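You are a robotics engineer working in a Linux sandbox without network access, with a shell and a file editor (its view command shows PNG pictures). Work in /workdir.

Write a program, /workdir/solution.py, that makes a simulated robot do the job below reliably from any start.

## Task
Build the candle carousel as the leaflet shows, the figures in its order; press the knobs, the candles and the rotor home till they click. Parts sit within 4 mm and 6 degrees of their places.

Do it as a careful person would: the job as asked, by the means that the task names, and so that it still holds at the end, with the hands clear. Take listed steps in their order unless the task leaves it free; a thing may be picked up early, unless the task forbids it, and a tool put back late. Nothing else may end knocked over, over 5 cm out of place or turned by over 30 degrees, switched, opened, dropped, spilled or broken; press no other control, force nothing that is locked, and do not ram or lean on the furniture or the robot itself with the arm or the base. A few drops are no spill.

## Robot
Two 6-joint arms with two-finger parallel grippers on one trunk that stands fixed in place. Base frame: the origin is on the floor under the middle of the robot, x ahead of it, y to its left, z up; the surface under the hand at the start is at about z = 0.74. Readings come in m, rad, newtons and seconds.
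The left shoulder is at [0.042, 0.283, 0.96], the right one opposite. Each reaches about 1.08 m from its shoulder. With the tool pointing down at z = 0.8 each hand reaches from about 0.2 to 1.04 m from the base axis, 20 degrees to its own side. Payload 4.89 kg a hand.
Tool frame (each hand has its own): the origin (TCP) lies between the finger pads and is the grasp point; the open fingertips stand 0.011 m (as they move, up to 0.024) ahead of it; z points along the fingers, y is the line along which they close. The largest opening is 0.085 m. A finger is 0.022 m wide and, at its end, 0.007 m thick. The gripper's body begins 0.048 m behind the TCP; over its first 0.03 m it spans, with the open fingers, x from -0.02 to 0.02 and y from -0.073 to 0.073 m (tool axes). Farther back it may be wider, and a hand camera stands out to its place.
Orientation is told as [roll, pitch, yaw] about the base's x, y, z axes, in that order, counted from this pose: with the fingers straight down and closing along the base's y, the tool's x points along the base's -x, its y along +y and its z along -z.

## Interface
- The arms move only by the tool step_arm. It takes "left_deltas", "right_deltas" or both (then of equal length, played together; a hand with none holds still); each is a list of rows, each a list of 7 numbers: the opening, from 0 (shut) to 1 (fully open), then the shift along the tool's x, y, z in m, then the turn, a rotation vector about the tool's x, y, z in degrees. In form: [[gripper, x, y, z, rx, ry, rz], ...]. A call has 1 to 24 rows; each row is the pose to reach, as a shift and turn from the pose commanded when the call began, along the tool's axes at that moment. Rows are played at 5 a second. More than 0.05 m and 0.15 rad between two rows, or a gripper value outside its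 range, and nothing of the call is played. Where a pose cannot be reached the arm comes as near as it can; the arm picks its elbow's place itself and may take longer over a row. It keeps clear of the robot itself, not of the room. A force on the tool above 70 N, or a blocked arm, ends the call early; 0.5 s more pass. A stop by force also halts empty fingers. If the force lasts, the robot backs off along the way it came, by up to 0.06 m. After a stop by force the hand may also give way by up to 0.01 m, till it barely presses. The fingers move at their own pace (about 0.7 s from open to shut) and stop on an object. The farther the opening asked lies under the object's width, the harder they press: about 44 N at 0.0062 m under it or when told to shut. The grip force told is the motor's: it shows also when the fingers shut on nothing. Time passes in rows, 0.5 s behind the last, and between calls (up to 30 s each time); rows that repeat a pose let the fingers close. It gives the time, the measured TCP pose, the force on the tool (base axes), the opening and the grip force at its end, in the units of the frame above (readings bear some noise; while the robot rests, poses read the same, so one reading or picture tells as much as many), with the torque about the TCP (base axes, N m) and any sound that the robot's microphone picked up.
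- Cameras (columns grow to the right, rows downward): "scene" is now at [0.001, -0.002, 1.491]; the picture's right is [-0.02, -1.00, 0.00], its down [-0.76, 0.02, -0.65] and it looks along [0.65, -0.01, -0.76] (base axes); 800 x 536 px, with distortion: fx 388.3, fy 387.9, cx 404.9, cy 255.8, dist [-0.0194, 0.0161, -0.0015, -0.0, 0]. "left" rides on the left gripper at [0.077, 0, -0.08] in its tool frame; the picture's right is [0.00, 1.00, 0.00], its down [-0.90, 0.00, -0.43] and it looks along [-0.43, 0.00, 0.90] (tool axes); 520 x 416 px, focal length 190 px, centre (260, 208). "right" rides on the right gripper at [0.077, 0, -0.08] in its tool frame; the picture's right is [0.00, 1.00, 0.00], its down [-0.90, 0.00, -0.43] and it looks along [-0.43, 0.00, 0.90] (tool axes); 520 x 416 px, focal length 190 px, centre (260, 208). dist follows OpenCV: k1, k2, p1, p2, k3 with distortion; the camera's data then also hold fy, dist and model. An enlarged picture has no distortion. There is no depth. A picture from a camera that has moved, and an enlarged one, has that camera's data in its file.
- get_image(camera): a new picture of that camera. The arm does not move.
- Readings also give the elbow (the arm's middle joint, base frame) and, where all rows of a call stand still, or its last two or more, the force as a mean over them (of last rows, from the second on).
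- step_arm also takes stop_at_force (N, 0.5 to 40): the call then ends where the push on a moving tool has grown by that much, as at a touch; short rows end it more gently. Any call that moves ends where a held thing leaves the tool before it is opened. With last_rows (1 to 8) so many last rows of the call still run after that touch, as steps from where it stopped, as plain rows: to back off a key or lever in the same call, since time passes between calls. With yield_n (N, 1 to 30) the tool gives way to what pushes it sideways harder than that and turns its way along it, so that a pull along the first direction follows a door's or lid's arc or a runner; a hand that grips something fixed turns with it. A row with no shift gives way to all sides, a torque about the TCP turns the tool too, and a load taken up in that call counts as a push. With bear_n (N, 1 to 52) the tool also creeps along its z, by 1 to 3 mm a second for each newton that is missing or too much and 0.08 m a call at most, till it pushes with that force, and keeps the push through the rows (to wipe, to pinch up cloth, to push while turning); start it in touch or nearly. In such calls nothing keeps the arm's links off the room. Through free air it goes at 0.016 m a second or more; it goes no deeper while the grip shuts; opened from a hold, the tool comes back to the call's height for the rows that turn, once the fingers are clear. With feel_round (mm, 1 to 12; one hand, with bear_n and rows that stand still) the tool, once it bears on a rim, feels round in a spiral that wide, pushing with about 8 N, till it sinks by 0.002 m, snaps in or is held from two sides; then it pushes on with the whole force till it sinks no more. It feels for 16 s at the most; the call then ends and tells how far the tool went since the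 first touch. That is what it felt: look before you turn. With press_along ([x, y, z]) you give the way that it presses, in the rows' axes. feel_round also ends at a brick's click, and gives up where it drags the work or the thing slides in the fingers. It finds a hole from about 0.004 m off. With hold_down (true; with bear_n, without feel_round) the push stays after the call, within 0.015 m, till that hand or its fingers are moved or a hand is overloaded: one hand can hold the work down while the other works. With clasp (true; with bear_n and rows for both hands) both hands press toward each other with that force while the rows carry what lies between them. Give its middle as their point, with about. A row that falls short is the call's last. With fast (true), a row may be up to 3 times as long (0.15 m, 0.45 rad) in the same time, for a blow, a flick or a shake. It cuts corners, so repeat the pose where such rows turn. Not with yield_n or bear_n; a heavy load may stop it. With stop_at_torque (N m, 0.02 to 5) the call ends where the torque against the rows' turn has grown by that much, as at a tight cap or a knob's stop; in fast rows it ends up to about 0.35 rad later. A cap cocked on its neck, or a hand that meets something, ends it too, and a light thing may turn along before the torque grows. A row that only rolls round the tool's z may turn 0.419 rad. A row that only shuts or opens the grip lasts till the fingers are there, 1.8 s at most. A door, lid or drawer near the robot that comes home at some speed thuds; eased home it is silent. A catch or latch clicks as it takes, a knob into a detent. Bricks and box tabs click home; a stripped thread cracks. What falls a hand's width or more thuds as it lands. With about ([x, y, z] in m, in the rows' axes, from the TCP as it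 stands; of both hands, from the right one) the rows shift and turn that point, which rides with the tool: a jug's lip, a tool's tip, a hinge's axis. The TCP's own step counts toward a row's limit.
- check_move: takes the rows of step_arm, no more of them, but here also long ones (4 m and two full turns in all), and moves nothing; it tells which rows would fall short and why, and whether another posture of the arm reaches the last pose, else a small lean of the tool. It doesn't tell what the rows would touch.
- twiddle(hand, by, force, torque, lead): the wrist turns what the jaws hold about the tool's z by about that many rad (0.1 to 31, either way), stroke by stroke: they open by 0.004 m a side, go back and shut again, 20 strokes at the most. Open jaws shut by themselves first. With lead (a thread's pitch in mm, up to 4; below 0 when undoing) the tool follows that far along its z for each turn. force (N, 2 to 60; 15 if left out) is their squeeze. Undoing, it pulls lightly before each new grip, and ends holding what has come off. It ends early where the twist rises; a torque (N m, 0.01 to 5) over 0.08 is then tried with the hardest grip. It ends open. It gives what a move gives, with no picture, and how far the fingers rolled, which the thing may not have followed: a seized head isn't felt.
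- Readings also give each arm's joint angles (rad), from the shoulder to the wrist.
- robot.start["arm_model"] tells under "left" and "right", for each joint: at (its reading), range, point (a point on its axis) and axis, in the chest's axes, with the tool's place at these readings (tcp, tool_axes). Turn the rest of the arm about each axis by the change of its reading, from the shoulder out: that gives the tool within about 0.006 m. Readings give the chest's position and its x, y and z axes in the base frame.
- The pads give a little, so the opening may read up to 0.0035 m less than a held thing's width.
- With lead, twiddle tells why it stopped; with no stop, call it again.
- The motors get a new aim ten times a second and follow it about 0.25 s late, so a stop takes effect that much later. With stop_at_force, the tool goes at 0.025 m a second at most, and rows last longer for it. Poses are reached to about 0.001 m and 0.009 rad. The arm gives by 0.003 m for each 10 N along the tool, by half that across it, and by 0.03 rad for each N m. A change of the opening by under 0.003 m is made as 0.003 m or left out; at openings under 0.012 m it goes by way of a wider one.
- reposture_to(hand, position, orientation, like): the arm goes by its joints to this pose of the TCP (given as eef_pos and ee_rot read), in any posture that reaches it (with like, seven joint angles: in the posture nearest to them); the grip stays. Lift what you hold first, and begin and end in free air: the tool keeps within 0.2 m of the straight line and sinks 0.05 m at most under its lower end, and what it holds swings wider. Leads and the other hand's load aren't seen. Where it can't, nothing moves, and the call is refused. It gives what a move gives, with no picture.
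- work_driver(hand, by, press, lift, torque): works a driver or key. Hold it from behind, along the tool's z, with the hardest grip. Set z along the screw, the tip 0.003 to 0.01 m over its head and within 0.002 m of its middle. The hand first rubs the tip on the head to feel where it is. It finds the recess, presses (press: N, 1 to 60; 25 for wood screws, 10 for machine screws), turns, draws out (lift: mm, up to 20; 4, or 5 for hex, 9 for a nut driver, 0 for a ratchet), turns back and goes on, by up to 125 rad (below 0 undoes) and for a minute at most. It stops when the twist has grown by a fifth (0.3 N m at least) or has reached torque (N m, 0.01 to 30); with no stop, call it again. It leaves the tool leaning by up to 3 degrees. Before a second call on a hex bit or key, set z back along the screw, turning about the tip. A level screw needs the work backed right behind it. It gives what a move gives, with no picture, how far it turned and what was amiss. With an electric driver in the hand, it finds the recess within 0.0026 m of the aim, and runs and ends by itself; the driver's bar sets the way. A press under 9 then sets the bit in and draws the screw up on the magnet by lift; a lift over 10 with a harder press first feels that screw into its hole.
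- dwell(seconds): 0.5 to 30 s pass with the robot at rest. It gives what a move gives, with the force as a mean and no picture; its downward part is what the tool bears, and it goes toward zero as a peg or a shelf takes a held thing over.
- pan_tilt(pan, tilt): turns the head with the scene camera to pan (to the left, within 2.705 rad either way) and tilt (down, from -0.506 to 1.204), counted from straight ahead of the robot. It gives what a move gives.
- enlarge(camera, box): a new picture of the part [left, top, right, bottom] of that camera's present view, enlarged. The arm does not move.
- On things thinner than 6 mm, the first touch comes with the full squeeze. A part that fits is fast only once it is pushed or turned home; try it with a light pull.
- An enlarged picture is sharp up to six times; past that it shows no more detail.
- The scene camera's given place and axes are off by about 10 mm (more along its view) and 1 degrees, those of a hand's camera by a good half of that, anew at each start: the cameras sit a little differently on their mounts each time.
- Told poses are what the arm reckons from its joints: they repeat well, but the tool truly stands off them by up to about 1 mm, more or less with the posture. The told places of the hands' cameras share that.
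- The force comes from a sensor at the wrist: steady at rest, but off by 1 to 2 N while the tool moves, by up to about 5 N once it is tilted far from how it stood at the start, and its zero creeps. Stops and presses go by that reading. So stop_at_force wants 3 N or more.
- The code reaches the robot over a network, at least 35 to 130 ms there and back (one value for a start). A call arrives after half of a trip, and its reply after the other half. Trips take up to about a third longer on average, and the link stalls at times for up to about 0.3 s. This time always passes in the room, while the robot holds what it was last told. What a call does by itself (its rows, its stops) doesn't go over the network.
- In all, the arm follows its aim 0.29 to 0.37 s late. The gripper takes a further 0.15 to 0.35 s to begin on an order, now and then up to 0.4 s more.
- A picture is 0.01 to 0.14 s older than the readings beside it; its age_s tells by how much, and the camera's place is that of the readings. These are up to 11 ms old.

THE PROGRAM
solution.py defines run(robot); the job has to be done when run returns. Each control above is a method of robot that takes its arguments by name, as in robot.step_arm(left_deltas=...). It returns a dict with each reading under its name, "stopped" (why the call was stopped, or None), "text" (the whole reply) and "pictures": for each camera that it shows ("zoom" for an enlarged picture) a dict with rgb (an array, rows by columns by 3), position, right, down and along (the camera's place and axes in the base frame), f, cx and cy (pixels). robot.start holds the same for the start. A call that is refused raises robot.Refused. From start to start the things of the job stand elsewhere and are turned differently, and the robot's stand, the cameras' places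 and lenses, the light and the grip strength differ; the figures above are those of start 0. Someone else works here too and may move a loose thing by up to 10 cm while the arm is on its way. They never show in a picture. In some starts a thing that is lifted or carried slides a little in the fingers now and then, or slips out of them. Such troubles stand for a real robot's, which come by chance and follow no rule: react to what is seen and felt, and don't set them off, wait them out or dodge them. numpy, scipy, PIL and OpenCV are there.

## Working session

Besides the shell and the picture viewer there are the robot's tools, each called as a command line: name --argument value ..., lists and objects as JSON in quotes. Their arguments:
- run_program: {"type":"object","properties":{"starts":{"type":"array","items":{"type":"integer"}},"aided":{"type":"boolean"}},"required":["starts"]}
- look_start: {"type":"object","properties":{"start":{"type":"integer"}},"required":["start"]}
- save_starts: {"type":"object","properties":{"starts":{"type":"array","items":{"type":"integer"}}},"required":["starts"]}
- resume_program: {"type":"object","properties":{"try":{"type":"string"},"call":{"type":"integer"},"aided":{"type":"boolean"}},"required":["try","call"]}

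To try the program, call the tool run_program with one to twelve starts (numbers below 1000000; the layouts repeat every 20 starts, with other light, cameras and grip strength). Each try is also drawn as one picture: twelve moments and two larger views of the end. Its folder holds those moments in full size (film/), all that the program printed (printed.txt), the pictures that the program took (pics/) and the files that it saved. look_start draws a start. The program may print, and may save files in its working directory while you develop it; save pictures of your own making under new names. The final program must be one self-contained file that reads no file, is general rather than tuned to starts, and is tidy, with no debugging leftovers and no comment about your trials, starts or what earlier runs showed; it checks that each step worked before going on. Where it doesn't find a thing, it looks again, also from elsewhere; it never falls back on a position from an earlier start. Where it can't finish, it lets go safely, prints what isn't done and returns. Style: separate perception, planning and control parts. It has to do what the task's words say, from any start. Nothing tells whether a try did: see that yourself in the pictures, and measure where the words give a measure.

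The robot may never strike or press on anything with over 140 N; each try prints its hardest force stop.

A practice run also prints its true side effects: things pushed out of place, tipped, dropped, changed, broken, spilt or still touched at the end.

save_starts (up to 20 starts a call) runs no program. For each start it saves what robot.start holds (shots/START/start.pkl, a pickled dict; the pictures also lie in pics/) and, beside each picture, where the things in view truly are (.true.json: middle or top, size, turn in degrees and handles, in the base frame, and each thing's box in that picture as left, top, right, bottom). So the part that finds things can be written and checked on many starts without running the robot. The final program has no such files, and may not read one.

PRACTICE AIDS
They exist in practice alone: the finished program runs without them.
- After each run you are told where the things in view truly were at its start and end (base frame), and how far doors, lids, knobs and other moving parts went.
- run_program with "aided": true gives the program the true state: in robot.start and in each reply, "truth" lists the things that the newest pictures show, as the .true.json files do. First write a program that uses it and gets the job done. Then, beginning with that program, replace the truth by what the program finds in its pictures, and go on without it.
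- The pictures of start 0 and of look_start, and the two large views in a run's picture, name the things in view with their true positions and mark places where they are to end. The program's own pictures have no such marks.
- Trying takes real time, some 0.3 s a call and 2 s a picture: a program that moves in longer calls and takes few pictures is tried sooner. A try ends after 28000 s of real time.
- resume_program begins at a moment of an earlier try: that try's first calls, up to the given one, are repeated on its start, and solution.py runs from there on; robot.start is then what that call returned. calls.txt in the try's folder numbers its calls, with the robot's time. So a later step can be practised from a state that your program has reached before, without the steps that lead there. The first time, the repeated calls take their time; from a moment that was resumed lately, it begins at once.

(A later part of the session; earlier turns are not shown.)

```bash
cd /workdir; cat src/parts.py; cat tmp/dev.py; cat tmp/dr.py tmp/st.py tmp/ed.py
```

```text
from shapes import *
# ======================================================================================
# The kit: shapes and colours of its parts (mm, origin under the middle of the foot).
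# ======================================================================================


@dataclass(eq=False)
class Kind:
    """A sort of thing.

    marks: (colour, points in mm); margins: (colour, points that lack it); symmetry: how often it repeats
    in a turn, 0 if it is round; wheel: round as a whole, so that only details show how it is turned;
    telltale: where the two ends look alike, the height of the spot that marks the top and the radius around it.
    """
    name: str
    solids: list
    marks: list
    margins: tuple = ()
    symmetry: int = 0
    wheel: bool = False
    telltale: tuple = ()

    def __post_init__(self):
        self.cloud = np.vstack([solid.surface(max(4 * MM, solid.reach / 25)) for solid in self.solids])
        self.radius = np.hypot(*self.cloud[:, :2].T).max()
        self.height = self.cloud[:, 2].max()
        self.middle = UP * self.height / 2
        self.length = max(self.height, 2 * self.radius)
        self.hull = Block(self.cloud.min(axis=0) / MM, self.cloud.max(axis=0) / MM)
        self.colour, self.core = (self.marks[0][0], self.marks[0][1].mean(axis=0) * MM) if self.marks else ("white", None)


def circle(radius, height, count=8, phase=0.0):
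    angle = phase + np.arange(count) * 2 * np.pi / count
    return np.c_[radius * np.cos(angle), radius * np.sin(angle), np.full(count, float(height))]


def column(radius, *heights):
    return np.vstack([circle(radius, height, 6) for height in heights])


def patch(xs, ys, height):
    return np.array([(x, y, height) for x in xs for y in ys], float)


def tube(outer, inner, low, high, at=(0, 0)):
    return Lathe([(outer, low), (outer, high)], [(outer, high), (inner, high)], (inner, low, high), at)


def blade(angle):
    pitch = about_z(angle) @ turn([BLADE_PITCH, 0, 0])
    corners = np.array([(13, -4.2, 0), (70, -16, 0), (76, 0, 0), (70, 16, 0), (13, 4.2, 0)]) * MM
    return Vane(corners @ pitch.T + UP * 12 * MM, 1.5 * MM)


BLADE_PITCH = 28 * DEG
SOCKET_PLACES = np.array([(74, 0), (-74, 0)])
CUP_PLACES = np.array([(52.7, 62.8), (-52.7, 62.8), (-52.7, -62.8), (52.7, -62.8)])
PEG_PLACES = circle(36, 0, 3, 30 * DEG)[:, :2]
RACK_FLOOR = 5
RACK_PLACES = {"spindle": [(0, 0)], "post": [(-69, 0), (69, 0)],
               "candle": [(-69, 51.5), (-23, 51.5), (23, 51.5), (69, 51.5)]}

BASE = Kind(
    "base",
    [Lathe([(99.8, 0), (99.8, 14.7), (96, 18.4)], [(96, 18.4)]), tube(14.45, 10.95, 18.4, 24.5),
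     *(tube(11.3, 6.3, 18.4, 31.8, place) for place in SOCKET_PLACES),
     *(tube(10.8, 7.65, 18.4, 31.1, place) for place in CUP_PLACES)],
    [("walnut", np.vstack([circle(35, 18), circle(58, 18, 12), circle(94, 18, 16)]))],
    ("walnut", circle(116, 10, 16)), symmetry=2, wheel=True)
BEARING = Kind(
    "bearing",
    [Lathe([(9, 0), (10, 1), (10, 17), (9, 18)], [(4.85, 18)], (4.0, 5, 18))],
    [("white", column(6.5, 6, 15))], ("white", np.vstack([circle(17, 9), circle(4, 34, 4)])), telltale=(18, 7))
SPINDLE = Kind(
    "spindle",
    [Lathe([(1.2, 0), (3, 2), (3, 174), (2, 175)], [(2, 175)]), Lathe([(8, 15), (8, 21)], [(8, 21)])],
    [("brass", circle(5.5, 18)), ("white", column(1, 45, 70, 95, 120, 145, 168)[::3])], ("brass", circle(15, 18)))
TURNTABLE = Kind(
    "turntable",
    [Lathe([(51.9, 0), (51.9, 5.2), (51.3, 6)], [(51.3, 6)]), tube(8.8, 3.8, 6, 24),
     *(Lathe([(2.9, 6), (2.9, 15), (2, 16)], [(2, 16)], at=place) for place in PEG_PLACES)],
    [("pale", np.vstack([circle(25, 6), circle(46, 6, 16)]))], ("pale", circle(61, 3, 16)), symmetry=3, wheel=True)
PEG = Kind("peg", [Lathe([(2.9, 0), (2.9, 9), (2, 10)], [(2.9, 0), (2, 10)])], [])
GNOME = Kind(
    "gnome",
    [Lathe([(10.8, 0), (11.9, 1), (11.8, 12.5), (8, 28), (6.3, 30), (7.4, 32), (7.5, 36.5), (5.8, 40), (0.9, 52)],
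           [(6.3, 30), (5.8, 40)])],
    [("red", np.vstack([column(8, 5, 14), column(1.5, 44)]))], ("red", circle(19, 10)))
SNOWMAN = Kind(
    "snowman",
    [Lathe([(10.2, 0), (12, 3), (12, 15), (7.4, 22.7), (9, 27.3), (8.8, 32), (7, 37), (8.9, 37), (8.9, 38.6),
            (6, 38.6), (6, 47)], [(6, 47)])],
    [("white", column(9, 5, 12)), ("black", column(3, 43))], ("white", circle(19, 10)))
FIR = Kind(
    "fir",
    [Lathe([(11, 0), (11.9, 1), (11.9, 11.2), (8.4, 21.2), (10.4, 21.9), (5.6, 34.4), (7.4, 34.9), (0.9, 52)])],
    [("green", np.vstack([column(8, 5, 14), column(3, 28), column(1.5, 42)]))], ("green", circle(19, 10)))
POST = Kind(
    "post",
    [Lathe([(5, 0), (6, 1), (6, 14), (7.8, 14), (8.9, 19.5), (6.9, 26), (8.3, 47), (8.1, 75), (7.8, 98), (6.6, 115),
            (8.4, 123), (7.4, 126), (3.95, 126), (3.95, 147), (3, 148)], [(3, 148)])],
    [("beech", np.vstack([column(3, 5, 35, 60, 85, 118), column(1, 143)]))],
    ("beech", np.vstack([circle(15, 35), circle(15, 110), circle(3, -8, 4), circle(3, 156, 4)])))
CROSSBAR = Kind(
    "crossbar",
    [Block((-88, -12, 0), (88, 12, 10)),
     *(Lathe([(radius, 9.9), (radius, 10)], [(radius, 10)], at=(x, 0))
       for x, radius in ((-74, 4.8), (0, 4.4), (74, 4.8)))],
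    [("walnut", patch((-83, -55, -20, 20, 55, 83), (-7, 7), 8))],
    ("walnut", np.vstack([patch((-70, -25, 25, 70), (-22, 22), 5), patch((-97, 97), (-5, 5), 5)])), symmetry=2)
KNOB = Kind(
    "knob",
    [Lathe([(8, 0), (9, 1), (9, 15), (6.5, 20), (2, 25)], [(4.5, 0)], (4, 0, 13))],
    [("red", np.vstack([column(6, 4, 13), column(1.5, 21)]))],
    ("red", np.vstack([circle(15, 8), circle(12, 23), circle(4, -7, 4), circle(3, 32, 4)])))
CANDLE = Kind(
    "candle",
    [Lathe([(6, 0), (7, 1), (7, 63), (4, 66)], [(4, 66)])],
    [("red", column(3.5, 5, 22, 40, 59))],
    ("red", np.vstack([circle(14, 22), circle(14, 52), circle(3, -7, 4), circle(3, 74, 4)])), telltale=(70, 3))
ROTOR = Kind(
    "rotor",
    [Lathe([(13, 0), (14, 1), (14, 20), (7.9, 22), (7.9, 38), (4, 42)], [(14, 20), (4, 42), (3.6, 0)], (3.4, 0, 15)),
     *(blade(k * np.pi / 4) for k in range(8))],
    [("walnut", np.vstack([column(9, 18), column(4, 34)]))], ("walnut", circle(30, 14, 16)), symmetry=8, wheel=True)
RACK = Kind(
    "rack",
    [Block((-90, -20, 0), (90, 72, 20))],
    [("pale", patch((-82, -45, 0, 45, 82), (-13, 25, 66), 20)),
     ("red", np.array([(x, y, z) for x, y in RACK_PLACES["candle"] for z in (35, 60)]))],
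    ("pale", np.vstack([patch((-60, 0, 60), (-32, 84), 10), patch((-102, 102), (0, 50), 10)])), symmetry=1)

# The room that the spindle may lean into as long as no crossbar holds it, and that which the figures go round in.
SWAY = Kind("sway", [Lathe([(5, 30), (19, 175)])], [])
ROUND = Kind("round", [Lathe([(48, 6), (48, 21), (45, 44), (42, 53), (37, 58)])], [])

# A leaflet stand: a plate, and a sheet that leans back along x from the plate's front edge.
STAND_PLATE = Block((-95, -210, 0), (95, 210, 3))
STAND_SHEET = Block((-2, -210, 0), (2, 210, 299), make_pose((-95 * MM, 0, 4 * MM), turn([0, 30 * DEG, 0])))
STAND = Kind("leaflet stand", [STAND_PLATE, STAND_SHEET], [], symmetry=1)

CAMERA_PLACE = np.array([0.077, 0, -0.08])
CAMERA_BLOCKS = [Block((63, -17, -118), (102, 17, -80)), Block((30, -7, -128), (70, 7, -100))]


def finger_reach(opening):
    """How far the fingertips stand ahead of the TCP: they swing on 57 mm links."""
    sine = (opening / 2 - 5.3 * MM) / (57.15 * MM)
    return 24 * MM - 57.15 * MM * (0.9957 - np.sqrt(1 - sine ** 2))


@functools.lru_cache(64)
def hand_blocks(opening):
    """The gripper as (block, wanted extra room) in the tool frame."""
    half, tip = opening / 2 / MM, finger_reach(opening) / MM
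    knuckle = 66 + 7 * opening / 0.085
    blocks = [(Block((-20, -41, -96), (20, 41, -47)), 3 * MM),
              (Block((-55, -17, -120), (-30, 17, -79)), 4 * MM),
              *((block, 5 * MM) for block in CAMERA_BLOCKS)]
    for side in (-1, 1):
        blocks += [(Block((-11, side * half, tip - 38), (11, side * (half + 7.5), tip)), 0.0),
                   (Block((-11, side * (half + 6), tip - 42), (11, side * (half + 13.5), tip - 6)), 0.0),
                   (Block((-18, side * (half + 1), -60), (18, side * (half + 37), tip - 41)), 2 * MM),
                   (Block((-15, side * 30, -96), (15, side * knuckle, tip - 66)), 3 * MM)]
    return blocks
# ---- development footer (never in the final file)
import pickle, sys, time, traceback, io
np.set_printoptions(precision=1,suppress=True,linewidth=200)
DEV=dict(resume=None,stop=None,verbose=True)
KINDS={k.name:k for k in list(globals().values()) if isinstance(k,Kind)}
class Proxy:
    def __init__(s,robot,n=0): s._r=robot; s.n=n; s.start=robot.start; s.Refused=robot.Refused; s.log=[]; s.last=None; s.pics={}
    def __getattr__(s,name):
        f=getattr(s._r,name)
        def call(**kw):
            r=f(**kw); s.n+=1; s.last=r
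            for p in r.get('pictures',{}).values(): p['n']=s.n; s.pics[s.n]=cv2.imencode('.jpg',p['rgb'][...,::-1],[cv2.IMWRITE_JPEG_QUALITY,98,cv2.IMWRITE_JPEG_SAMPLING_FACTOR,cv2.IMWRITE_JPEG_SAMPLING_FACTOR_444])[1]
            s.log.append((s.n,name,kw,{k:({c:{a:b for a,b in p.items() if a!='rgb'} for c,p in v.items()} if k=='pictures' else v) for k,v in r.items()}))
            if name not in('enlarge','get_image'):
                odd=[l for l in r['text'].split('\n') if not l.startswith(('t:','left_','right_','chest','head pan','left joints','right joints'))]
                odd=[l for l in odd if 'by as much as was asked' not in l]
                if odd: say('  !',' | '.join(odd)[:400])
            return r
        return call
PX=[None]; FITS=[]
def say(*a): print('[%d]'%PX[0].n,*a)
class P_(pickle.Pickler):
    def persistent_id(s,o):
        if isinstance(o,Proxy): return 'robot'
        if isinstance(o,Kind): return 'k'+o.name
        if isinstance(o,Step): return 's%d'%LEAFLET.index(o)
        if isinstance(o,type) and globals().get(o.__name__) is o: return 'c'+o.__name__
class U_(pickle.Unpickler):
    def persistent_load(s,p): return PX[0] if p=='robot' else KINDS[p[1:]] if p[0]=='k' else LEAFLET[int(p[1:])] if p[0]=='s' else globals()[p[1:]]
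def dvec(a,b): return np.r_[(b[:3,3]-a[:3,3])*1000,turn_vector(b[:3,:3]@a[:3,:3].T)/DEG]
def eul(T):
    a=Rotation.from_matrix(T[:3,:3]@tool_axes(0)).as_euler('ZXY')/DEG; return '%.0f/%.0f/%.0f'%(a[0],-a[2],a[1])
_vinit=View.__init__
def vinit(s,picture,camera,opening,load=None):
    _vinit(s,picture,camera,opening,load); s.rec=dict(n=picture.get('n'),pic={k:v for k,v in picture.items() if k!='rgb'},opening=opening,load=load and (load.kind.name,load.pose))
View.__init__=vinit
def vrec(v): return dict(v.rec,mount=v.camera.mount,corr=v.camera.correction.copy(),tone=v.camera.table_tone)
_fit=fit
def fit(thing,views,freedom,start=None,slack=1.5*MM,others=()):
    r=_fit(thing,views,freedom,start,slack,others); who=sys._getframe(1).f_code.co_name
    if who=='measure_seated': thing=sys._getframe(1).f_locals['part']
    if len(views)<15 and who!='recalibrate' and sys._getframe(2).f_code.co_name!='<genexpr>':
        FITS.append(dict(n=PX[0].n,who=who,kind=thing.kind.name,prior=thing.pose,start=start,pose=r.pose,q=r.quality,freedom=freedom,slack=slack,views=[vrec(v) for v in views],others=[(o.kind.name,o.pose) for o in others]))
        if DEV['verbose']: say('  fit#%d'%(len(FITS)-1),who,thing.kind.name,'q%.2f'%r.quality,dvec(thing.pose,r.pose))
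    return r
_cal=calibrate
def calibrate(views,base,*a):
    r=_cal(views,base,*a); camera=views[0].camera
    if len(views)<10:
        FITS.append(dict(n=PX[0].n,who='cal',kind='base',prior=base.pose,pose=r.pose,q=r.quality,views=[vrec(v) for v in views],others=[]))
        say('  cal',len(views),'q%.2f'%r.quality,dvec(base.pose,r.pose),dvec(np.eye(4),camera.correction))
    return r
def wrap_method(cls,name,before=None,after=None):
    f=getattr(cls,name)
    def g(s,*a,**k):
        if before: before(s,*a,**k)
        r=f(s,*a,**k)
        if after: after(s,r,*a,**k)
        return r
    setattr(cls,name,g)
def where(s): return (inverse(W[0].scene.base.pose)@s.carried.pose)[:3,3]*1000
wrap_method(Arm,'sink',after=lambda s,r,*a:say('  sink',r,'F',s.force,'part',where(s)))
def after_play(s,r,poses,**o):
    if DEV['verbose'] and s.load and (o.get('stop_at_force')==6 or not r) or sys._getframe(2).f_code.co_name=='press':
        h=vis(s.pose)
        if s.load and W[0].scene: h=(inverse(W[0].scene.base.pose)@s.carried.pose)[:3,3]*1000
        say('  play',len(poses),o.get('stop_at_force',''),r,'F',s.force,'w%.1f'%(s.width*1000),'err',dvec(s.aim,s.pose)[:3],'part',h)
wrap_method(Arm,'play',after=after_play)
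wrap_method(Builder,'plan',after=lambda s,r,part,*a:say(' plan',part.kind.name,r[0].arm.name,'pick',eul(part.pose@r[0].grasp.pick),'place',eul(r[0].goal@r[0].grasp.hold),'cost %.1f'%r[0].cost,'' if r[1] else 'STAGING'))
class Halt(BaseException): pass
def before_build(s,step):
    i=LEAFLET.index(step); say('STEP',i,step.kind.name,'t=%.0f'%PX[0].last['t'] if PX[0].last and 't' in PX[0].last else '')
    with open('state_%d.pkl'%i,'wb') as f: P_(f).dump((PX[0].n,s))
    if DEV['stop']==i: raise Halt
wrap_method(Builder,'build',before=before_build,after=lambda s,r,step:say(' built',step.kind.name,dvec(np.eye(4),inverse(s.scene.seat(step))@s.scene.built[step].pose)[:3],'lean %.1f'%(lean_of(s.scene.built[step].pose)/DEG)))
W=[None]
def after_watch(s,r,arm,step,*a):
    T=s.scene.built[step.host].pose; out=unit(T[:3,:3]@(np.array(step.place)*(1,1,0))); d=(arm.carried.pose-s.scene.seat(step))[:3,3]*1000
    say('  peg tipped %.1f'%(r*1000),'fig out/on/up',np.array([d@out,d@np.cross(T[:3,2],out),d@T[:3,2]-10]),'lean %.1f'%(lean_of(T)/DEG),'z %.1f'%(vis(T)[2]))
wrap_method(Builder,'watch_peg',after=after_watch)
_open=Scene.open_steps.fget
Scene.open_steps=property(lambda s:[x for x in _open(s) if DEV.get('only') is None or LEAFLET.index(x) in DEV['only']])
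def vis(T): return (inverse(W[0].scene.base.pose)@T)[:3,3]*1000
wrap_method(Scene,'is_home',after=lambda s,r,step:say('  home' if r else '  NOT HOME',step.kind.name,dvec(np.eye(4),inverse(s.seat(step))@s.built[step].pose)))
wrap_method(Scene,'undo',before=lambda s,step:say('  UNDO',step.kind.name))
wrap_method(Builder,'press_from_above',after=lambda s,r,step:say('  TOP PRESS',step.kind.name,r.clicked))
NREC=[0]
def before_recover(s,trouble):
    NREC[0]+=1
    with open('state_r%d.pkl'%NREC[0],'wb') as f: P_(f).dump((PX[0].n,s))
    if NREC[0]>DEV.get('maxrec',99): raise Halt
def after_recover(s,r,trouble):
    say(' recovered; loose:',[(t.kind.name,(t.middle*1000).round().tolist(),round(lean_of(t.pose)/DEG)) for t in s.scene.loose if t not in s.scene.racked],'WANTED' if s.scene.wanted and not s.working_arm.load else '',[k.name for k in s.scene.wanted])
    if DEV.get('halt_lost') and s.scene.wanted and not s.working_arm.load: raise Halt
wrap_method(Job,'recover',before=before_recover,after=after_recover)
STOCK=[]
def before_stock(s,views,*a):
    STOCK.append(1)
    with open('stock_%d.pkl'%len(STOCK),'wb') as f: P_(f).dump((PX[0].n,(s,[vrec(v) for v in views])))
wrap_method(Scene,'take_stock',before=before_stock)
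wrap_method(Builder,'__init__',after=lambda s,r,*a:W.__setitem__(0,s))
SLIP={}; RNG=[None]; NSLIP=Counter()
def after_grip(s,r,arm,part,grasp):
    k=part.kind.name; SLIP.pop(arm,None)
    if RNG[0].random()<DEV.get('slip',0) and k in DEV.get('slip_kinds',[k]) and NSLIP[k]<DEV.get('slip_max',1)*sum(x.kind is part.kind for x in LEAFLET):
        SLIP[arm]=int(RNG[0].integers(*DEV.get('slip_rows',(3,15)))); NSLIP[k]+=1
wrap_method(Builder,'grip',after=after_grip)
_play=Arm.play
def play(s,poses,**o):
    if s.load and s in SLIP:
        k=SLIP[s]
        if k>=len(poses): SLIP[s]-=len(poses)
        else:
            del SLIP[s]; d=s.deltas(poses[:k+3])
            for row in d[s.name+'_deltas'][k:]: row[0]=min(1,(s.width+.008)/FULL_OPENING)
            s.read(s.robot.step_arm(**d)); s.aim=s.pose; part,s.load=s.carried,None
            say('  FORCED SLIP',part.kind.name,(part.middle*1000).round())
            raise Trouble(f"the {part.kind.name} slipped out of the fingers",part.middle)
    return _play(s,poses,**o)
Arm.play=play
_run=run
def run(robot):
    PX[0]=px=Proxy(robot); t0=time.time(); out=sys.stdout; sys.stdout=buf=io.StringIO()
    RNG[0]=np.random.default_rng(int(robot.start['pictures']['scene']['rgb'].sum())+DEV.get('seed',0))
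    try:
        if DEV.get('exp'): DEV['exp'](px)
        elif DEV['resume']:
            d,i=DEV['resume']; px.n,w=U_(open('/workdir/runs/%s/state_%d.pkl'%(d,i),'rb')).load(); W[0]=w
            w.work(); w.finish()
        else: _run(px)
    except Halt: pass
    except Exception:
        print(traceback.format_exc()[-DEV.get('tb',300):]); P_(open('state_err.pkl','wb')).dump((px.n,W[0]))
    if PX[0].last: print('END t=%.0f'%max(e[3].get('t',0) for e in px.log), 'open',[x.kind.name for x in W[0].scene.open_steps] if W[0].scene else None)
    sys.stdout=out; print(''.join(l for l in buf.getvalue().splitlines(True) if any(w in l for w in DEV.get('keys',('!','Trouble','Error','Not done','NOT'))))[-700:]); open('full.txt','w').write(buf.getvalue())
    print('real %.0f s, cpu %.0f, calls %d, pics %d'%(time.time()-t0,time.process_time(),px.n,len(px.pics)))
    pickle.dump(dict(log=px.log,pics=px.pics,fits=FITS,start={k:v for k,v in px.start.items() if k!='pictures'}),open('log.pkl','wb'))
# drop dataset: samples() -> (run, stock index, kind, place, truth things)
exec(open('/workdir/tmp/st.py').read())
import re as _re
NAMES={'spindle bearing':'bearing','carousel spindle':'spindle','carousel turntable':'turntable','wooden fir':'fir','wooden snowman':'snowman','wooden gnome':'gnome','carousel post':'post','carousel crossbar':'crossbar','post knob':'knob','carousel rotor':'rotor','carousel candle':'candle'}
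def truth_upto(L,lo,hi):
    best=[]
    for e in L['log']:
        if lo<=e[0]<=hi and e[3].get('truth'):
            T=e[3]['truth']; T=T['things'] if isinstance(T,dict) else T
            for t in T:
                if not any(b['name']==t['name'] and np.linalg.norm(np.subtract(b['centre'],t['centre']))<.008 for b in best): best.append(t)
    return best
def mkview(L,r,cams):
    key=r['mount'].tobytes()
    if key not in cams:
        cam=cams[key]=Camera.__new__(Camera); cam.mount=r['mount']; cam.correction=r['corr'].copy(); cam.table_tone=r['tone']
    v=View(dict(r['pic'],n=r['n'],rgb=cv2.imdecode(L['pics'][r['n']],1)[...,::-1].copy()),cams[key],r['opening'],r['load'] and Thing(KINDS[r['load'][0]],r['load'][1])); v.n=r['n']; return v
def stock(run,L,k):
    n,(s,recs)=U_(open('/workdir/runs/%s/stock_%d.pkl'%(run,k),'rb')).load(); cams={}
    return n,s,[mkview(L,r,cams) for r in recs]
# offline: exec the dev build and load a state pickle
import os,sys; os.environ['OMP_NUM_THREADS']='1'
import types
M=types.ModuleType('<run_path>'); sys.modules['<run_path>']=M
exec(compile(open('/workdir/solution.py').read(),'solution.py','exec'),M.__dict__)
globals().update({k:v for k,v in M.__dict__.items() if not k.startswith('__')})
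class _PX: n=0; last=None
PX[0]=_PX()
def state(run,i):
    return U_(open('/workdir/runs/%s/state_%s.pkl'%(run,i),'rb')).load()[1]
def getlog(s): return pickle.load(open('/workdir/runs/%s/log.pkl'%s,'rb'))
def pose_at(L,n,name):
    r=[e for e in L['log'] if e[0]<=n and e[1]!='enlarge'][-1][3]
    return make_pose(r[name+'_eef_pos'],Rotation.from_euler('xyz',r[name+'_ee_rot']).as_matrix()@tool_axes(0))
def sub(f,a,b,n=1):
    f='/workdir/'+f; t=open(f).read(); assert t.count(a)>=1,(f,a); open(f,'w').write(t.replace(a,b,n))
def redef(f,start,end,new):
    """replace from the line starting with `start` up to (not including) `end` (None: EOF)"""
    f='/workdir/'+f; t=open(f).read(); i=t.index(start); j=t.index(end,i+1) if end else len(t); open(f,'w').write(t[:i]+new+t[j:])
```

```bash
cd /workdir; cat src/vision.py src/kinematics.py; cat tmp/a6.py tmp/drop.py
```

```text
from leaflet import *
# ======================================================================================
# Perception, part 1: views, and fitting a known shape to the edges in them.
# ======================================================================================

SHAPE_DOUBT = 0.3 * MM
MOUNT_DOUBT = (0.006, 0.006, 0.01, 0.012, 0.012, 0.012)


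class Camera:
    """A hand camera: its told mount, the correction found for it, and how it sees the table's colour."""

    def __init__(self, picture, tool):
        self.mount = make_pose(CAMERA_PLACE, (inverse(tool) @ told_pose(picture))[:3, :3])
        self.optics = picture["f"], picture["cx"], picture["cy"]
        self.size = picture["rgb"].shape[1::-1]
        self.correction = np.eye(4)
        self.table_tone = np.zeros(3)

    def box_around(self, tool, points, room):
        """The part of the picture that shows these points with some room (m) around them."""
        focal, cx, cy = self.optics
        local = transform(inverse(tool @ self.mount @ self.correction), points)
        depth = np.maximum(local[:, 2:], 0.02)
        pixels, pad = local[:, :2] / depth * focal + (cx, cy), focal * room / depth
        low, high = (pixels - pad).min(axis=0), (pixels + pad).max(axis=0)
        size = np.array(self.size, float)
        half = size / 2 * np.clip(((high - low) / size).max(), 1 / 6, 1)
        centre = np.clip((low + high) / 2, half, size - half)
        return [int(round(value)) for value in (*(centre - half), *(centre + half))]


def told_pose(picture):
    left, _, right = np.linalg.svd(np.c_[picture["right"], picture["down"], picture["along"]])
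    return make_pose(picture["position"], left @ right)


def tone_of(rgb):
    """Log brightness, log red / green and log green / blue."""
    logs = np.log(rgb.astype(np.float32) + 6)
    red, green, blue = logs[..., 0], logs[..., 1], logs[..., 2]
    return np.stack([logs.mean(axis=-1), red - green, green - blue], axis=-1)


def ramp(value, zero, one):
    return np.clip((value - zero) / (one - zero), 0, 1)


def lookup(image, pixels):
    """Bilinear samples of an image at an array of (column, row)."""
    flat = pixels.reshape(-1, 2).astype(np.float32)
    padded = np.zeros((-(-max(len(flat), 1) // 1024) * 1024, 2), np.float32)
    padded[:len(flat)] = flat
    samples = cv2.remap(image, padded.reshape(-1, 1024, 2), None, cv2.INTER_LINEAR, borderMode=cv2.BORDER_REPLICATE)
    return samples.reshape(len(padded), -1)[:len(flat)].reshape(pixels.shape[:-1] + image.shape[2:])


# Colours, told by their tone relative to the table top, which cancels the light and the camera's cast.
COLOURS = {
    "red": lambda light, red, yellow: ramp(red, 0.4, 0.65),
    "green": lambda light, red, yellow: ramp(red, -0.3, -0.5),
    "white": lambda light, red, yellow: ramp(yellow, -0.06, -0.16) * ramp(red, 0.02, -0.05)
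    * ramp(red, -0.45, -0.3) * ramp(light, -0.9, -0.6),
    "black": lambda light, red, yellow: ramp(light, -0.2, -0.55) * ramp(red + yellow, -0.12, -0.3),
    "walnut": lambda light, red, yellow: ramp(light, -0.12, -0.32) * ramp(red - 0.5 * yellow, 0.04, 0.12)
    * ramp(red, 0.85, 0.6),
    "brass": lambda light, red, yellow: ramp(yellow, 0.2, 0.5) * ramp(red, -0.4, -0.25),
    "beech": lambda light, red, yellow: ramp(yellow, 0.04, 0.1) * ramp(yellow, 0.55, 0.4) * ramp(red, 0.02, 0.06)
    * ramp(red, 0.45, 0.3),
    "pale": lambda light, red, yellow: ramp(light, -0.1, 0.35) * ramp(yellow, -0.32, -0.22),
    "paper": lambda light, red, yellow: ndimage.binary_fill_holes((red + yellow < -0.18) & (light > -1.2)),
    "table": lambda light, red, yellow: ramp(np.abs(red), 0.13, 0.08) * ramp(np.abs(yellow), 0.17, 0.11)
    * ramp(light, -0.9, -0.6),
}


class View:
    """One picture with the camera's place; the hand that carries the camera, and its load, hide part of it."""

    def __init__(self, picture, camera, opening, load=None):
        self.rgb, self.camera, self.told = picture["rgb"], camera, told_pose(picture)
        self.focal = picture["f"]
        self.centre = np.array([picture["cx"], picture["cy"]]) - 0.5
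        self.size = np.array(self.rgb.shape[1::-1])
        self.tool = self.told @ inverse(camera.mount)
        self.screens = [([block for block, _ in hand_blocks(opening) if block not in CAMERA_BLOCKS], self.tool)]
        if load:
            self.screens.append((load.kind.solids, self.tool @ load.pose))
        self.cache = {}
        self.mask([])

    @property
    def pose(self):
        return self.told @ self.camera.correction

    def project(self, points):
        local = transform(inverse(self.pose), points)
        return local[..., :2] / np.maximum(local[..., 2:], 1e-3) * self.focal + self.centre

    def shows(self, pixels, border=2):
        return np.all((pixels > border) & (pixels < self.size - 1 - border), axis=-1)

    def mask(self, things):
        """Takes the pixels that the hand and these things cover out of the search for other things."""
        self.masked = np.zeros(self.rgb.shape[:2], np.uint8)
        for solids, frame in (*self.screens, *((thing.kind.solids, thing.pose) for thing in things)):
            for solid in solids:
                points = transform(frame, solid.shell)
                points = points[transform(inverse(self.pose), points)[:, 2] > 0.01]
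                if len(points) > 2:
                    hull = cv2.convexHull(np.round(self.project(points)).astype(np.int32))
                    cv2.fillConvexPoly(self.masked, hull, 1)
                    cv2.polylines(self.masked, [hull], True, 1, 3)

    def pixel_size(self, point):
        return max(transform(inverse(self.pose), point)[2], 0.02) / self.focal

    def smooth(self, blur):
        blur = round(2 * blur) / 2
        if blur not in self.cache:
            self.cache[blur] = cv2.GaussianBlur(np.log(self.rgb.astype(np.float32) + 25), (0, 0), blur)
        return self.cache[blur]

    def colour(self, name):
        if name not in self.cache:
            tone = tone_of(cv2.GaussianBlur(self.rgb, (0, 0), 0.8)) - self.camera.table_tone
            self.cache[name] = COLOURS[name](*np.moveaxis(tone, -1, 0)).astype(np.float32)
        return self.cache[name]

    def outline(self, kind, pose, others=()):
        """The visible edges of a thing, as points and tangents in its own frame."""
        place = self.pose[:3, 3]
        eye = transform(inverse(pose), place)
        spacing = max(4 * self.pixel_size(transform(pose, kind.middle)), 0.6 * MM)
        points, tangents = map(np.vstack, zip(*(solid.edges(eye, spacing) for solid in kind.solids)))
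        keep = self.shows(self.project(transform(pose, points)))
        points, tangents = points[keep], tangents[keep]
        screens = [(kind.solids, pose), *self.screens, *((other.kind.solids, other.pose) for other in others)]
        for (solids, frame), margin in zip(screens, [0.15 * MM] + [-0.4 * MM] * len(screens)):
            into = inverse(frame)
            keep = ~hidden_by(solids, transform(into @ pose, points), transform(into, place), margin)
            points, tangents = points[keep], tangents[keep]
        return points, tangents

    def normals(self, points, tangents):
        run = unit(self.project(points + 0.1 * MM * tangents) - self.project(points))
        return np.stack([run[..., 1], -run[..., 0]], axis=-1)

    def match(self, points, tangents, reach):
        """Finds an edge within `reach` pixels of each point.

        Gives how each point's image moves across its edge as the point moves, the gaps, and the contrasts.
        """
        pixels, normals = self.project(points), self.normals(points, tangents)
        offsets = np.arange(-np.ceil(2 * reach) - 3, np.ceil(2 * reach) + 4) / 2
        across = pixels[:, None] + offsets[:, None] * normals[:, None]
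        along = normals[:, None, ::-1] * (1.5, -1.5)
        profile = sum(lookup(self.smooth(1.0), across + k * along) for k in (-1, 0, 1)) / 3
        slope, offsets = np.linalg.norm(profile[:, 2:] - profile[:, :-2], axis=-1), offsets[1:-1]
        peaks = (slope[:, 1:-1] >= slope[:, :-2]) & (slope[:, 1:-1] >= slope[:, 2:])
        merit = np.sqrt(slope[:, 1:-1]) * peaks * np.exp(-(offsets[1:-1] / reach) ** 2)
        rows, best = np.arange(len(points)), merit.argmax(axis=1) + 1
        before, peak, after = (slope[rows, best + k] for k in (-1, 0, 1))
        gaps = offsets[best] + 0.25 * np.clip((before - after) / np.minimum(before - 2 * peak + after, -1e-9), -2, 2)
        return self.motion(points, normals), gaps, ramp(peak * (merit.max(axis=1) > 0), 0.012, 0.045)

    def motion(self, points, directions):
        """How fast each point's image moves in its direction as the point moves along x, y and z."""
        slant = np.sum(directions * (self.project(points) - self.centre), axis=1, keepdims=True) / self.focal
        depth = transform(inverse(self.pose), points)[:, 2:]
        return np.c_[directions, -slant] @ self.pose[:3, :3].T * self.focal / depth


@dataclass(eq=False)
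class Thing:
    """A thing at a pose; quality is the share of its visible outline that was found on edges."""
    kind: Kind
    pose: np.ndarray
    quality: float = 1.0

    @property
    def middle(self):
        return transform(self.pose, self.kind.middle)

    @property
    def cloud(self):
        return transform(self.pose, self.kind.cloud)


def shifts(*vectors):
    """Ways in which a pose may be off, as rows of (shift, turn), each one standard deviation long."""
    return np.c_[np.array(vectors, float), np.zeros((len(vectors), 3))]


def turns(pose, pivot, *vectors):
    return np.c_[np.cross(vectors, pose[:3, 3] - pivot), np.array(vectors, float)]


def best_aligned(kind, poses, views, step, others=(), pull=0.0):
    """Of nearby poses, `step` metres apart, the one whose outline lies on the most edges, with its score.

    pull: the share of its score that a pose loses for each metre that it is from the middle one.
    """
    poses = np.array(poses)
    nominal, scores = poses[len(poses) // 2], np.zeros(len(poses))
    for view in views:
        points, tangents = view.outline(kind, nominal, others)
        if len(points) < 8:
            continue
        pick = np.linspace(0, len(points) - 1, min(len(points), 220)).astype(int)
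        points, tangents = points[pick], tangents[pick]
        blur = np.clip(0.45 * step / view.pixel_size(transform(nominal, kind.middle)), 1.0, 5.0)
        image = view.smooth(blur)
        for chunk in np.array_split(np.arange(len(poses)), len(poses) // 1500 + 1):
            axes = poses[chunk, :3, :3].transpose(0, 2, 1)
            world = points @ axes + poses[chunk, None, :3, 3]
            pixels, normals = view.project(world), blur * view.normals(world, tangents @ axes)
            across, along = (np.linalg.norm(lookup(image, pixels + d) - lookup(image, pixels - d), axis=-1)
                             for d in (normals, normals[..., ::-1] * (1, -1)))
            contrast = np.maximum(across - along, 0)
            scores[chunk] += np.sum(contrast / (contrast + 0.12) * view.shows(pixels), axis=1)
    scores = (scores + 1) * (1 - pull * np.linalg.norm((poses - nominal)[:, :3] @ np.r_[kind.middle, 1], axis=1))
    return scores.max(), poses[scores.argmax()]


def edge_equations(view, pose, outline, reach):
    """Weighted least-squares rows for a shift and turn of the pose, and how many points sit on edges."""
    points, tangents = transform(pose, outline[0]), outline[1] @ pose[:3, :3].T
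    doubt = SHAPE_DOUBT / view.pixel_size(points.mean(axis=0))
    reach = max(reach, 1.5 * doubt)
    motion, gaps, contrast = view.match(points, tangents, reach)
    weights = contrast / (1 + (gaps / (0.35 * reach)) ** 2) * min(1.0, 60 / len(points)) / (0.6 ** 2 + doubt ** 2)
    rows = np.c_[motion, np.cross(points - pose[:3, 3], motion)]
    return rows, gaps, weights, np.sum(contrast * ramp(np.abs(gaps) / max(1.0, 0.7 * doubt), 1.8, 1.0))


def fit(thing, views, freedom, start=None, slack=1.5 * MM, others=()):
    """Refines a thing's pose on the edges, within `freedom` of its present pose."""
    pose = thing.pose if start is None else start
    state = np.linalg.lstsq(freedom.T, offset(thing.pose, pose), rcond=None)[0]
    for round_, share in enumerate((1, 1, 0.7, 0.5, 0.35, 0.25, 0.2, 0.2)):
        if round_ in (0, 3):
            outlines = [(view, view.outline(thing.kind, pose, others)) for view in views]
            outlines = [(view, outline) for view, outline in outlines if len(outline[0]) >= 8]
        system, pull, found = np.eye(len(state)), -state, 0.0
        for view, outline in outlines:
            reach = np.clip(share * slack / view.pixel_size(transform(pose, thing.kind.middle)), 2.0, 14.0)
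            rows, gaps, weights, hits = edge_equations(view, pose, outline, reach)
            rows = rows @ freedom.T
            system, pull, found = system + rows.T * weights @ rows, pull + rows.T @ (weights * gaps), found + hits
        step = np.linalg.solve(system, pull)
        state, pose = state + step, nudged(pose, step @ freedom)
    return Thing(thing.kind, pose, found / max(sum(len(outline[0]) for _, outline in outlines), 1))


def pose_grid(pose, *sweeps):
    """Poses around one pose; each sweep is (row of shift and turn for one step, steps to either side)."""
    ranges = [np.arange(-count, count + 1) for _, count in sweeps]
    steps = np.array(list(itertools.product(*ranges))) @ np.array([row for row, _ in sweeps])
    poses = np.tile(np.eye(4), (len(steps), 1, 1))
    poses[:, :3, :3] = Rotation.from_rotvec(steps[:, 3:]).as_matrix() @ pose[:3, :3]
    poses[:, :3, 3] = pose[:3, 3] + steps[:, :3]
    return poses


def point_equations(view, pose, points, targets):
    """Least-squares rows, gaps and weights that bring points of a thing onto given pixels."""
    points, directions = np.tile(transform(pose, points), (2, 1)), np.repeat(np.eye(2), len(points), axis=0)
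    motion = view.motion(points, directions)
    gaps = np.sum((np.tile(targets, (2, 1)) - view.project(points)) * directions, axis=1)
    return np.c_[motion, np.cross(points - pose[:3, 3], motion)], gaps, np.ones(len(gaps))


def calibration_step(prior, pose, equations, height_doubt):
    """One step toward the camera mounts and the base pose that meet each (view, rows, gaps, weights)."""
    cameras = list(dict.fromkeys(view.camera for view, *_ in equations))
    doubts = np.r_[0.02, 0.02, height_doubt, 0.001, 0.001, 0.05, np.tile(MOUNT_DOUBT, len(cameras))]
    system = np.eye(len(doubts))
    pull = -np.concatenate([offset(prior, pose), *(offset(np.eye(4), each.correction) for each in cameras)]) / doubts
    for view, rows, gaps, weights in equations:
        axes, lever = view.pose[:3, :3], pose[:3, 3] - view.pose[:3, 3]
        own = -np.c_[rows[:, :3] @ axes, (rows[:, 3:] + np.cross(lever, rows[:, :3])) @ axes]
        rows = np.hstack([rows, *(own * (each is view.camera) for each in cameras)]) * doubts
        system, pull = system + rows.T * weights @ rows, pull + rows.T @ (weights * gaps)
    steps = (np.linalg.solve(system, pull) * doubts).reshape(-1, 6)
    for camera, step in zip(cameras, steps[1:]):
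        camera.correction = camera.correction @ nudged(np.eye(4), step)
    return nudged(pose, steps[0])


def calibrate(views, base, slack, height_doubt, sightings=()):
    """Finds the cameras' true mounts, with the base's pose, from views of the base from several sides.

    sightings: (view, the base where that view shows it), to start from if a mount is far off.
    """
    pose, points = base.pose, circle(70, 25) * MM
    targets = [(view, view.project(transform(seen.pose, points))) for view, seen in sightings]
    for _ in range(3 if targets else 0):
        equations = [(view, *point_equations(view, pose, points, pixels)) for view, pixels in targets]
        pose = calibration_step(base.pose, pose, equations, height_doubt)
    for round_, share in enumerate((1, 1, 0.7, 0.5, 0.3, 0.2, 0.1, 0.1, 0.1, 0.1)):
        if round_ in (0, 4):
            outlines = [(view, view.outline(BASE, pose)) for view in views]
            outlines = [(view, outline) for view, outline in outlines if len(outline[0]) >= 40]
        reaches = [np.clip(share * slack / view.pixel_size(pose[:3, 3]), 2.0, 10.0) for view, _ in outlines]
        found = [(view, *edge_equations(view, pose, outline, reach)) for (view, outline), reach in zip(outlines, reaches)]
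        pose = calibration_step(base.pose, pose, [each[:4] for each in found], height_doubt)
    return Thing(BASE, pose, sum(each[4] for each in found) / max(sum(len(outline[0]) for _, outline in outlines), 1))
from scene import *
# ======================================================================================
# Planning, part 1: the arm's postures.
# ======================================================================================

# Beyond these joint angles, or with its wrist nearer to the trunk, an arm may meet the robot itself.
SELF_CLEAR_LIMITS = (0.87, np.inf, 2.65, 4.1, np.inf, np.inf)
TRUNK_ROOM = 0.2


class Kinematics:
    """Elbow-up postures of one arm, measured from the model that the robot tells."""

    def __init__(self, model, chest):
        points, axes = np.array(model["point"]) + chest, np.array(model["axis"])
        self.root, self.side = points[0], np.sign(points[0, 1])
        self.upper_arm, self.forearm = (np.linalg.norm(np.cross(points[b] - points[a], axes[1]))
                                        for a, b in ((1, 3), (3, 4)))
        self.offset = (points[6] - points[0]) @ axes[1]
        self.wrist = abs((points[6] - points[5]) @ axes[5])
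        self.tool = abs((model["tcp"] + chest - points[5]) @ axes[6])
        self.limits = np.delete(np.array(model["range"]), 2, axis=0) + (0.12, -0.12)
        self.limits[:, 1] = np.minimum(self.limits[:, 1], SELF_CLEAR_LIMITS)

    def posture(self, pose):
        """Joint angles and points along the middle of the links for a tool pose, or None if out of reach."""
        along = pose[:3, 2]
        centre = pose[:3, 3] - self.tool * along
        span = np.linalg.norm((centre - self.root)[:2])
        if span < 2 * abs(self.offset) or np.hypot(*centre[:2]) < TRUNK_ROOM:
            return None
        azimuth = heading(centre - self.root) - np.arcsin(self.offset / span)
        ahead, across = about_z(azimuth).T[:2]
        if abs(along @ across) > 0.82:
            return None
        swivel = unit(np.cross(along, across))
        wrist = centre - self.wrist * swivel - self.offset * across
        out, rise = (wrist - self.root) @ ahead, (wrist - self.root)[2]
        cosine = (out ** 2 + rise ** 2 - self.upper_arm ** 2 - self.forearm ** 2) / (2 * self.upper_arm * self.forearm)
        if abs(cosine) > 0.97:
            return None
        bend = np.arccos(cosine)
        lift = np.arctan2(out, rise) - np.arctan2(self.forearm * np.sin(bend), self.upper_arm + self.forearm * cosine)
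        joints = np.array([-self.side * azimuth, lift, bend, lift + bend + np.arctan2(swivel[2], swivel @ ahead),
                           np.arccos(-self.side * along @ across),
                           -self.side * np.arctan2(swivel @ pose[:3, 1], -swivel @ pose[:3, 0])])
        if np.any(joints < self.limits[:, 0]) or np.any(joints > self.limits[:, 1]):
            return None
        elbow = self.root + self.upper_arm * (np.sin(lift) * ahead + np.cos(lift) * UP)
        inward = np.sign(self.offset) * across
        knee = centre - self.wrist * swivel
        links = [(elbow, wrist), (wrist - 0.03 * inward, knee), (knee - 0.035 * swivel, centre),
                 (centre - 0.035 * along, centre + 0.06 * along)]
        return joints, np.vstack([np.linspace(start, end, count) for (start, end), count in zip(links, (14, 7, 6, 4))])
exec(open('tmp/dr.py').read())
import time
M.DEV['verbose']=False; M.fit=M._fit
def overlay(v,t,text):
    im=v.rgb[...,::-1].copy(); P,T=v.outline(t.kind,t.pose)
    for p in v.project(transform(t.pose,P)): cv2.circle(im,tuple(np.round(p).astype(int)),1,(0,255,0),-1)
    cv2.putText(im,text,(4,16),0,.5,(255,255,0),2); return im
ims=[]
for run in sys.argv[1].split(','):
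    L=getlog(run); txt=open('runs/%s/full.txt'%run).read(); found=[]
    for n,k,kind,pl in _re.findall(r'\[(\d+)\] STOCK (\d+) (\w+) (\[.*\])',txt):
        if len(sys.argv)>2 and kind not in sys.argv[2].split(','): continue
        if 'FORCED SLIP' not in txt.split('STOCK %s '%k)[0].split('STOCK')[-1]: continue
        n,s,V=stock(run,L,int(k)); now=truth_upto(L,int(n)-50,int(n)); pl=np.array(eval(pl)); K=KINDS[kind]
        t0=time.time(); found=[f for f in found if s.is_still_there(f,V)]; others=s.things+found
        s.mask(V,[t for t in others if t.kind.colour==K.colour])
        t=find_fallen(K,V,s.floor,pl[:2]+[[-.25],[.25]],others)
        T=[x for x in now if NAMES.get(x['name'])==kind]
        if t:
            if K.telltale: print('      ',[(round(x.quality,2),round(top_contrast(x,closest_views(V,t.middle)),2)) for x in [t]+[measure_freely(Thing(K,p),closest_views(V,t.middle),others) for p in look_alikes(t)]].__str__().replace('np.float64','').replace('np.float32',''))
            found.append(t); b=min(T,key=lambda x:np.linalg.norm(x['centre']-t.middle))
            print(run[4:],k,kind,'q%.2f l%.2f'%(t.quality,likeness(t,V)),'err',(t.middle-b['centre'])*1000,'tilt %.0f/%s'%(lean_of(t.pose)/DEG,b['tilt']),'z%.0f'%(b['centre'][2]*1000-740),'%.0fs'%(time.time()-t0),flush=True)
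        else: print(run[4:],k,kind,'NONE',[(x['centre'],x['tilt']) for x in T],flush=True)
def exp(px):
    job=Job(px); job.get_ready(); scene=job.scene; used=[]
    Scene.wanted=property(lambda s:[k for k in WANT if s.__dict__.get('first') is None]); scene.first=1
    for kind in DEV['order']:
        try:
            part=next((p for p in scene.loose if p.kind is kind),None)
            if part is None: continue
            pl=TransferPlanner(job.arms,scene,part); h={SPINDLE:25,TURNTABLE:180,KNOB:155,CROSSBAR:170,ROTOR:185,GNOME:55,FIR:55,SNOWMAN:55}.get(kind,30)
            t=pl.best(pl.grasps(),[scene.base.pose@upright((0,0,h*MM),y) for y in SPINS[::2]],0.05)
            if t is None: say('no plan',kind.name); continue
            if not job.take(part,t) and not job.take(part,t): continue
            job.look_over(t.arm,t.goal@inverse(t.arm.load.pose),0.05)
        except Trouble as tr:
            say('Trouble',tr)
            try: job.recover(tr); say('STOCK',len(STOCK),kind.name,tr.place.round(3).tolist())
            except Trouble as t2: say('Trouble2',t2)
WANT=[]
DEV.update(exp=exp,slip=1,slip_max=9,keys=('Error','END','Trouble2'),order=[CANDLE,POST,SPINDLE,GNOME,BEARING,CANDLE,POST,SNOWMAN,FIR,KNOB,CROSSBAR,ROTOR,TURNTABLE,CANDLE])
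```

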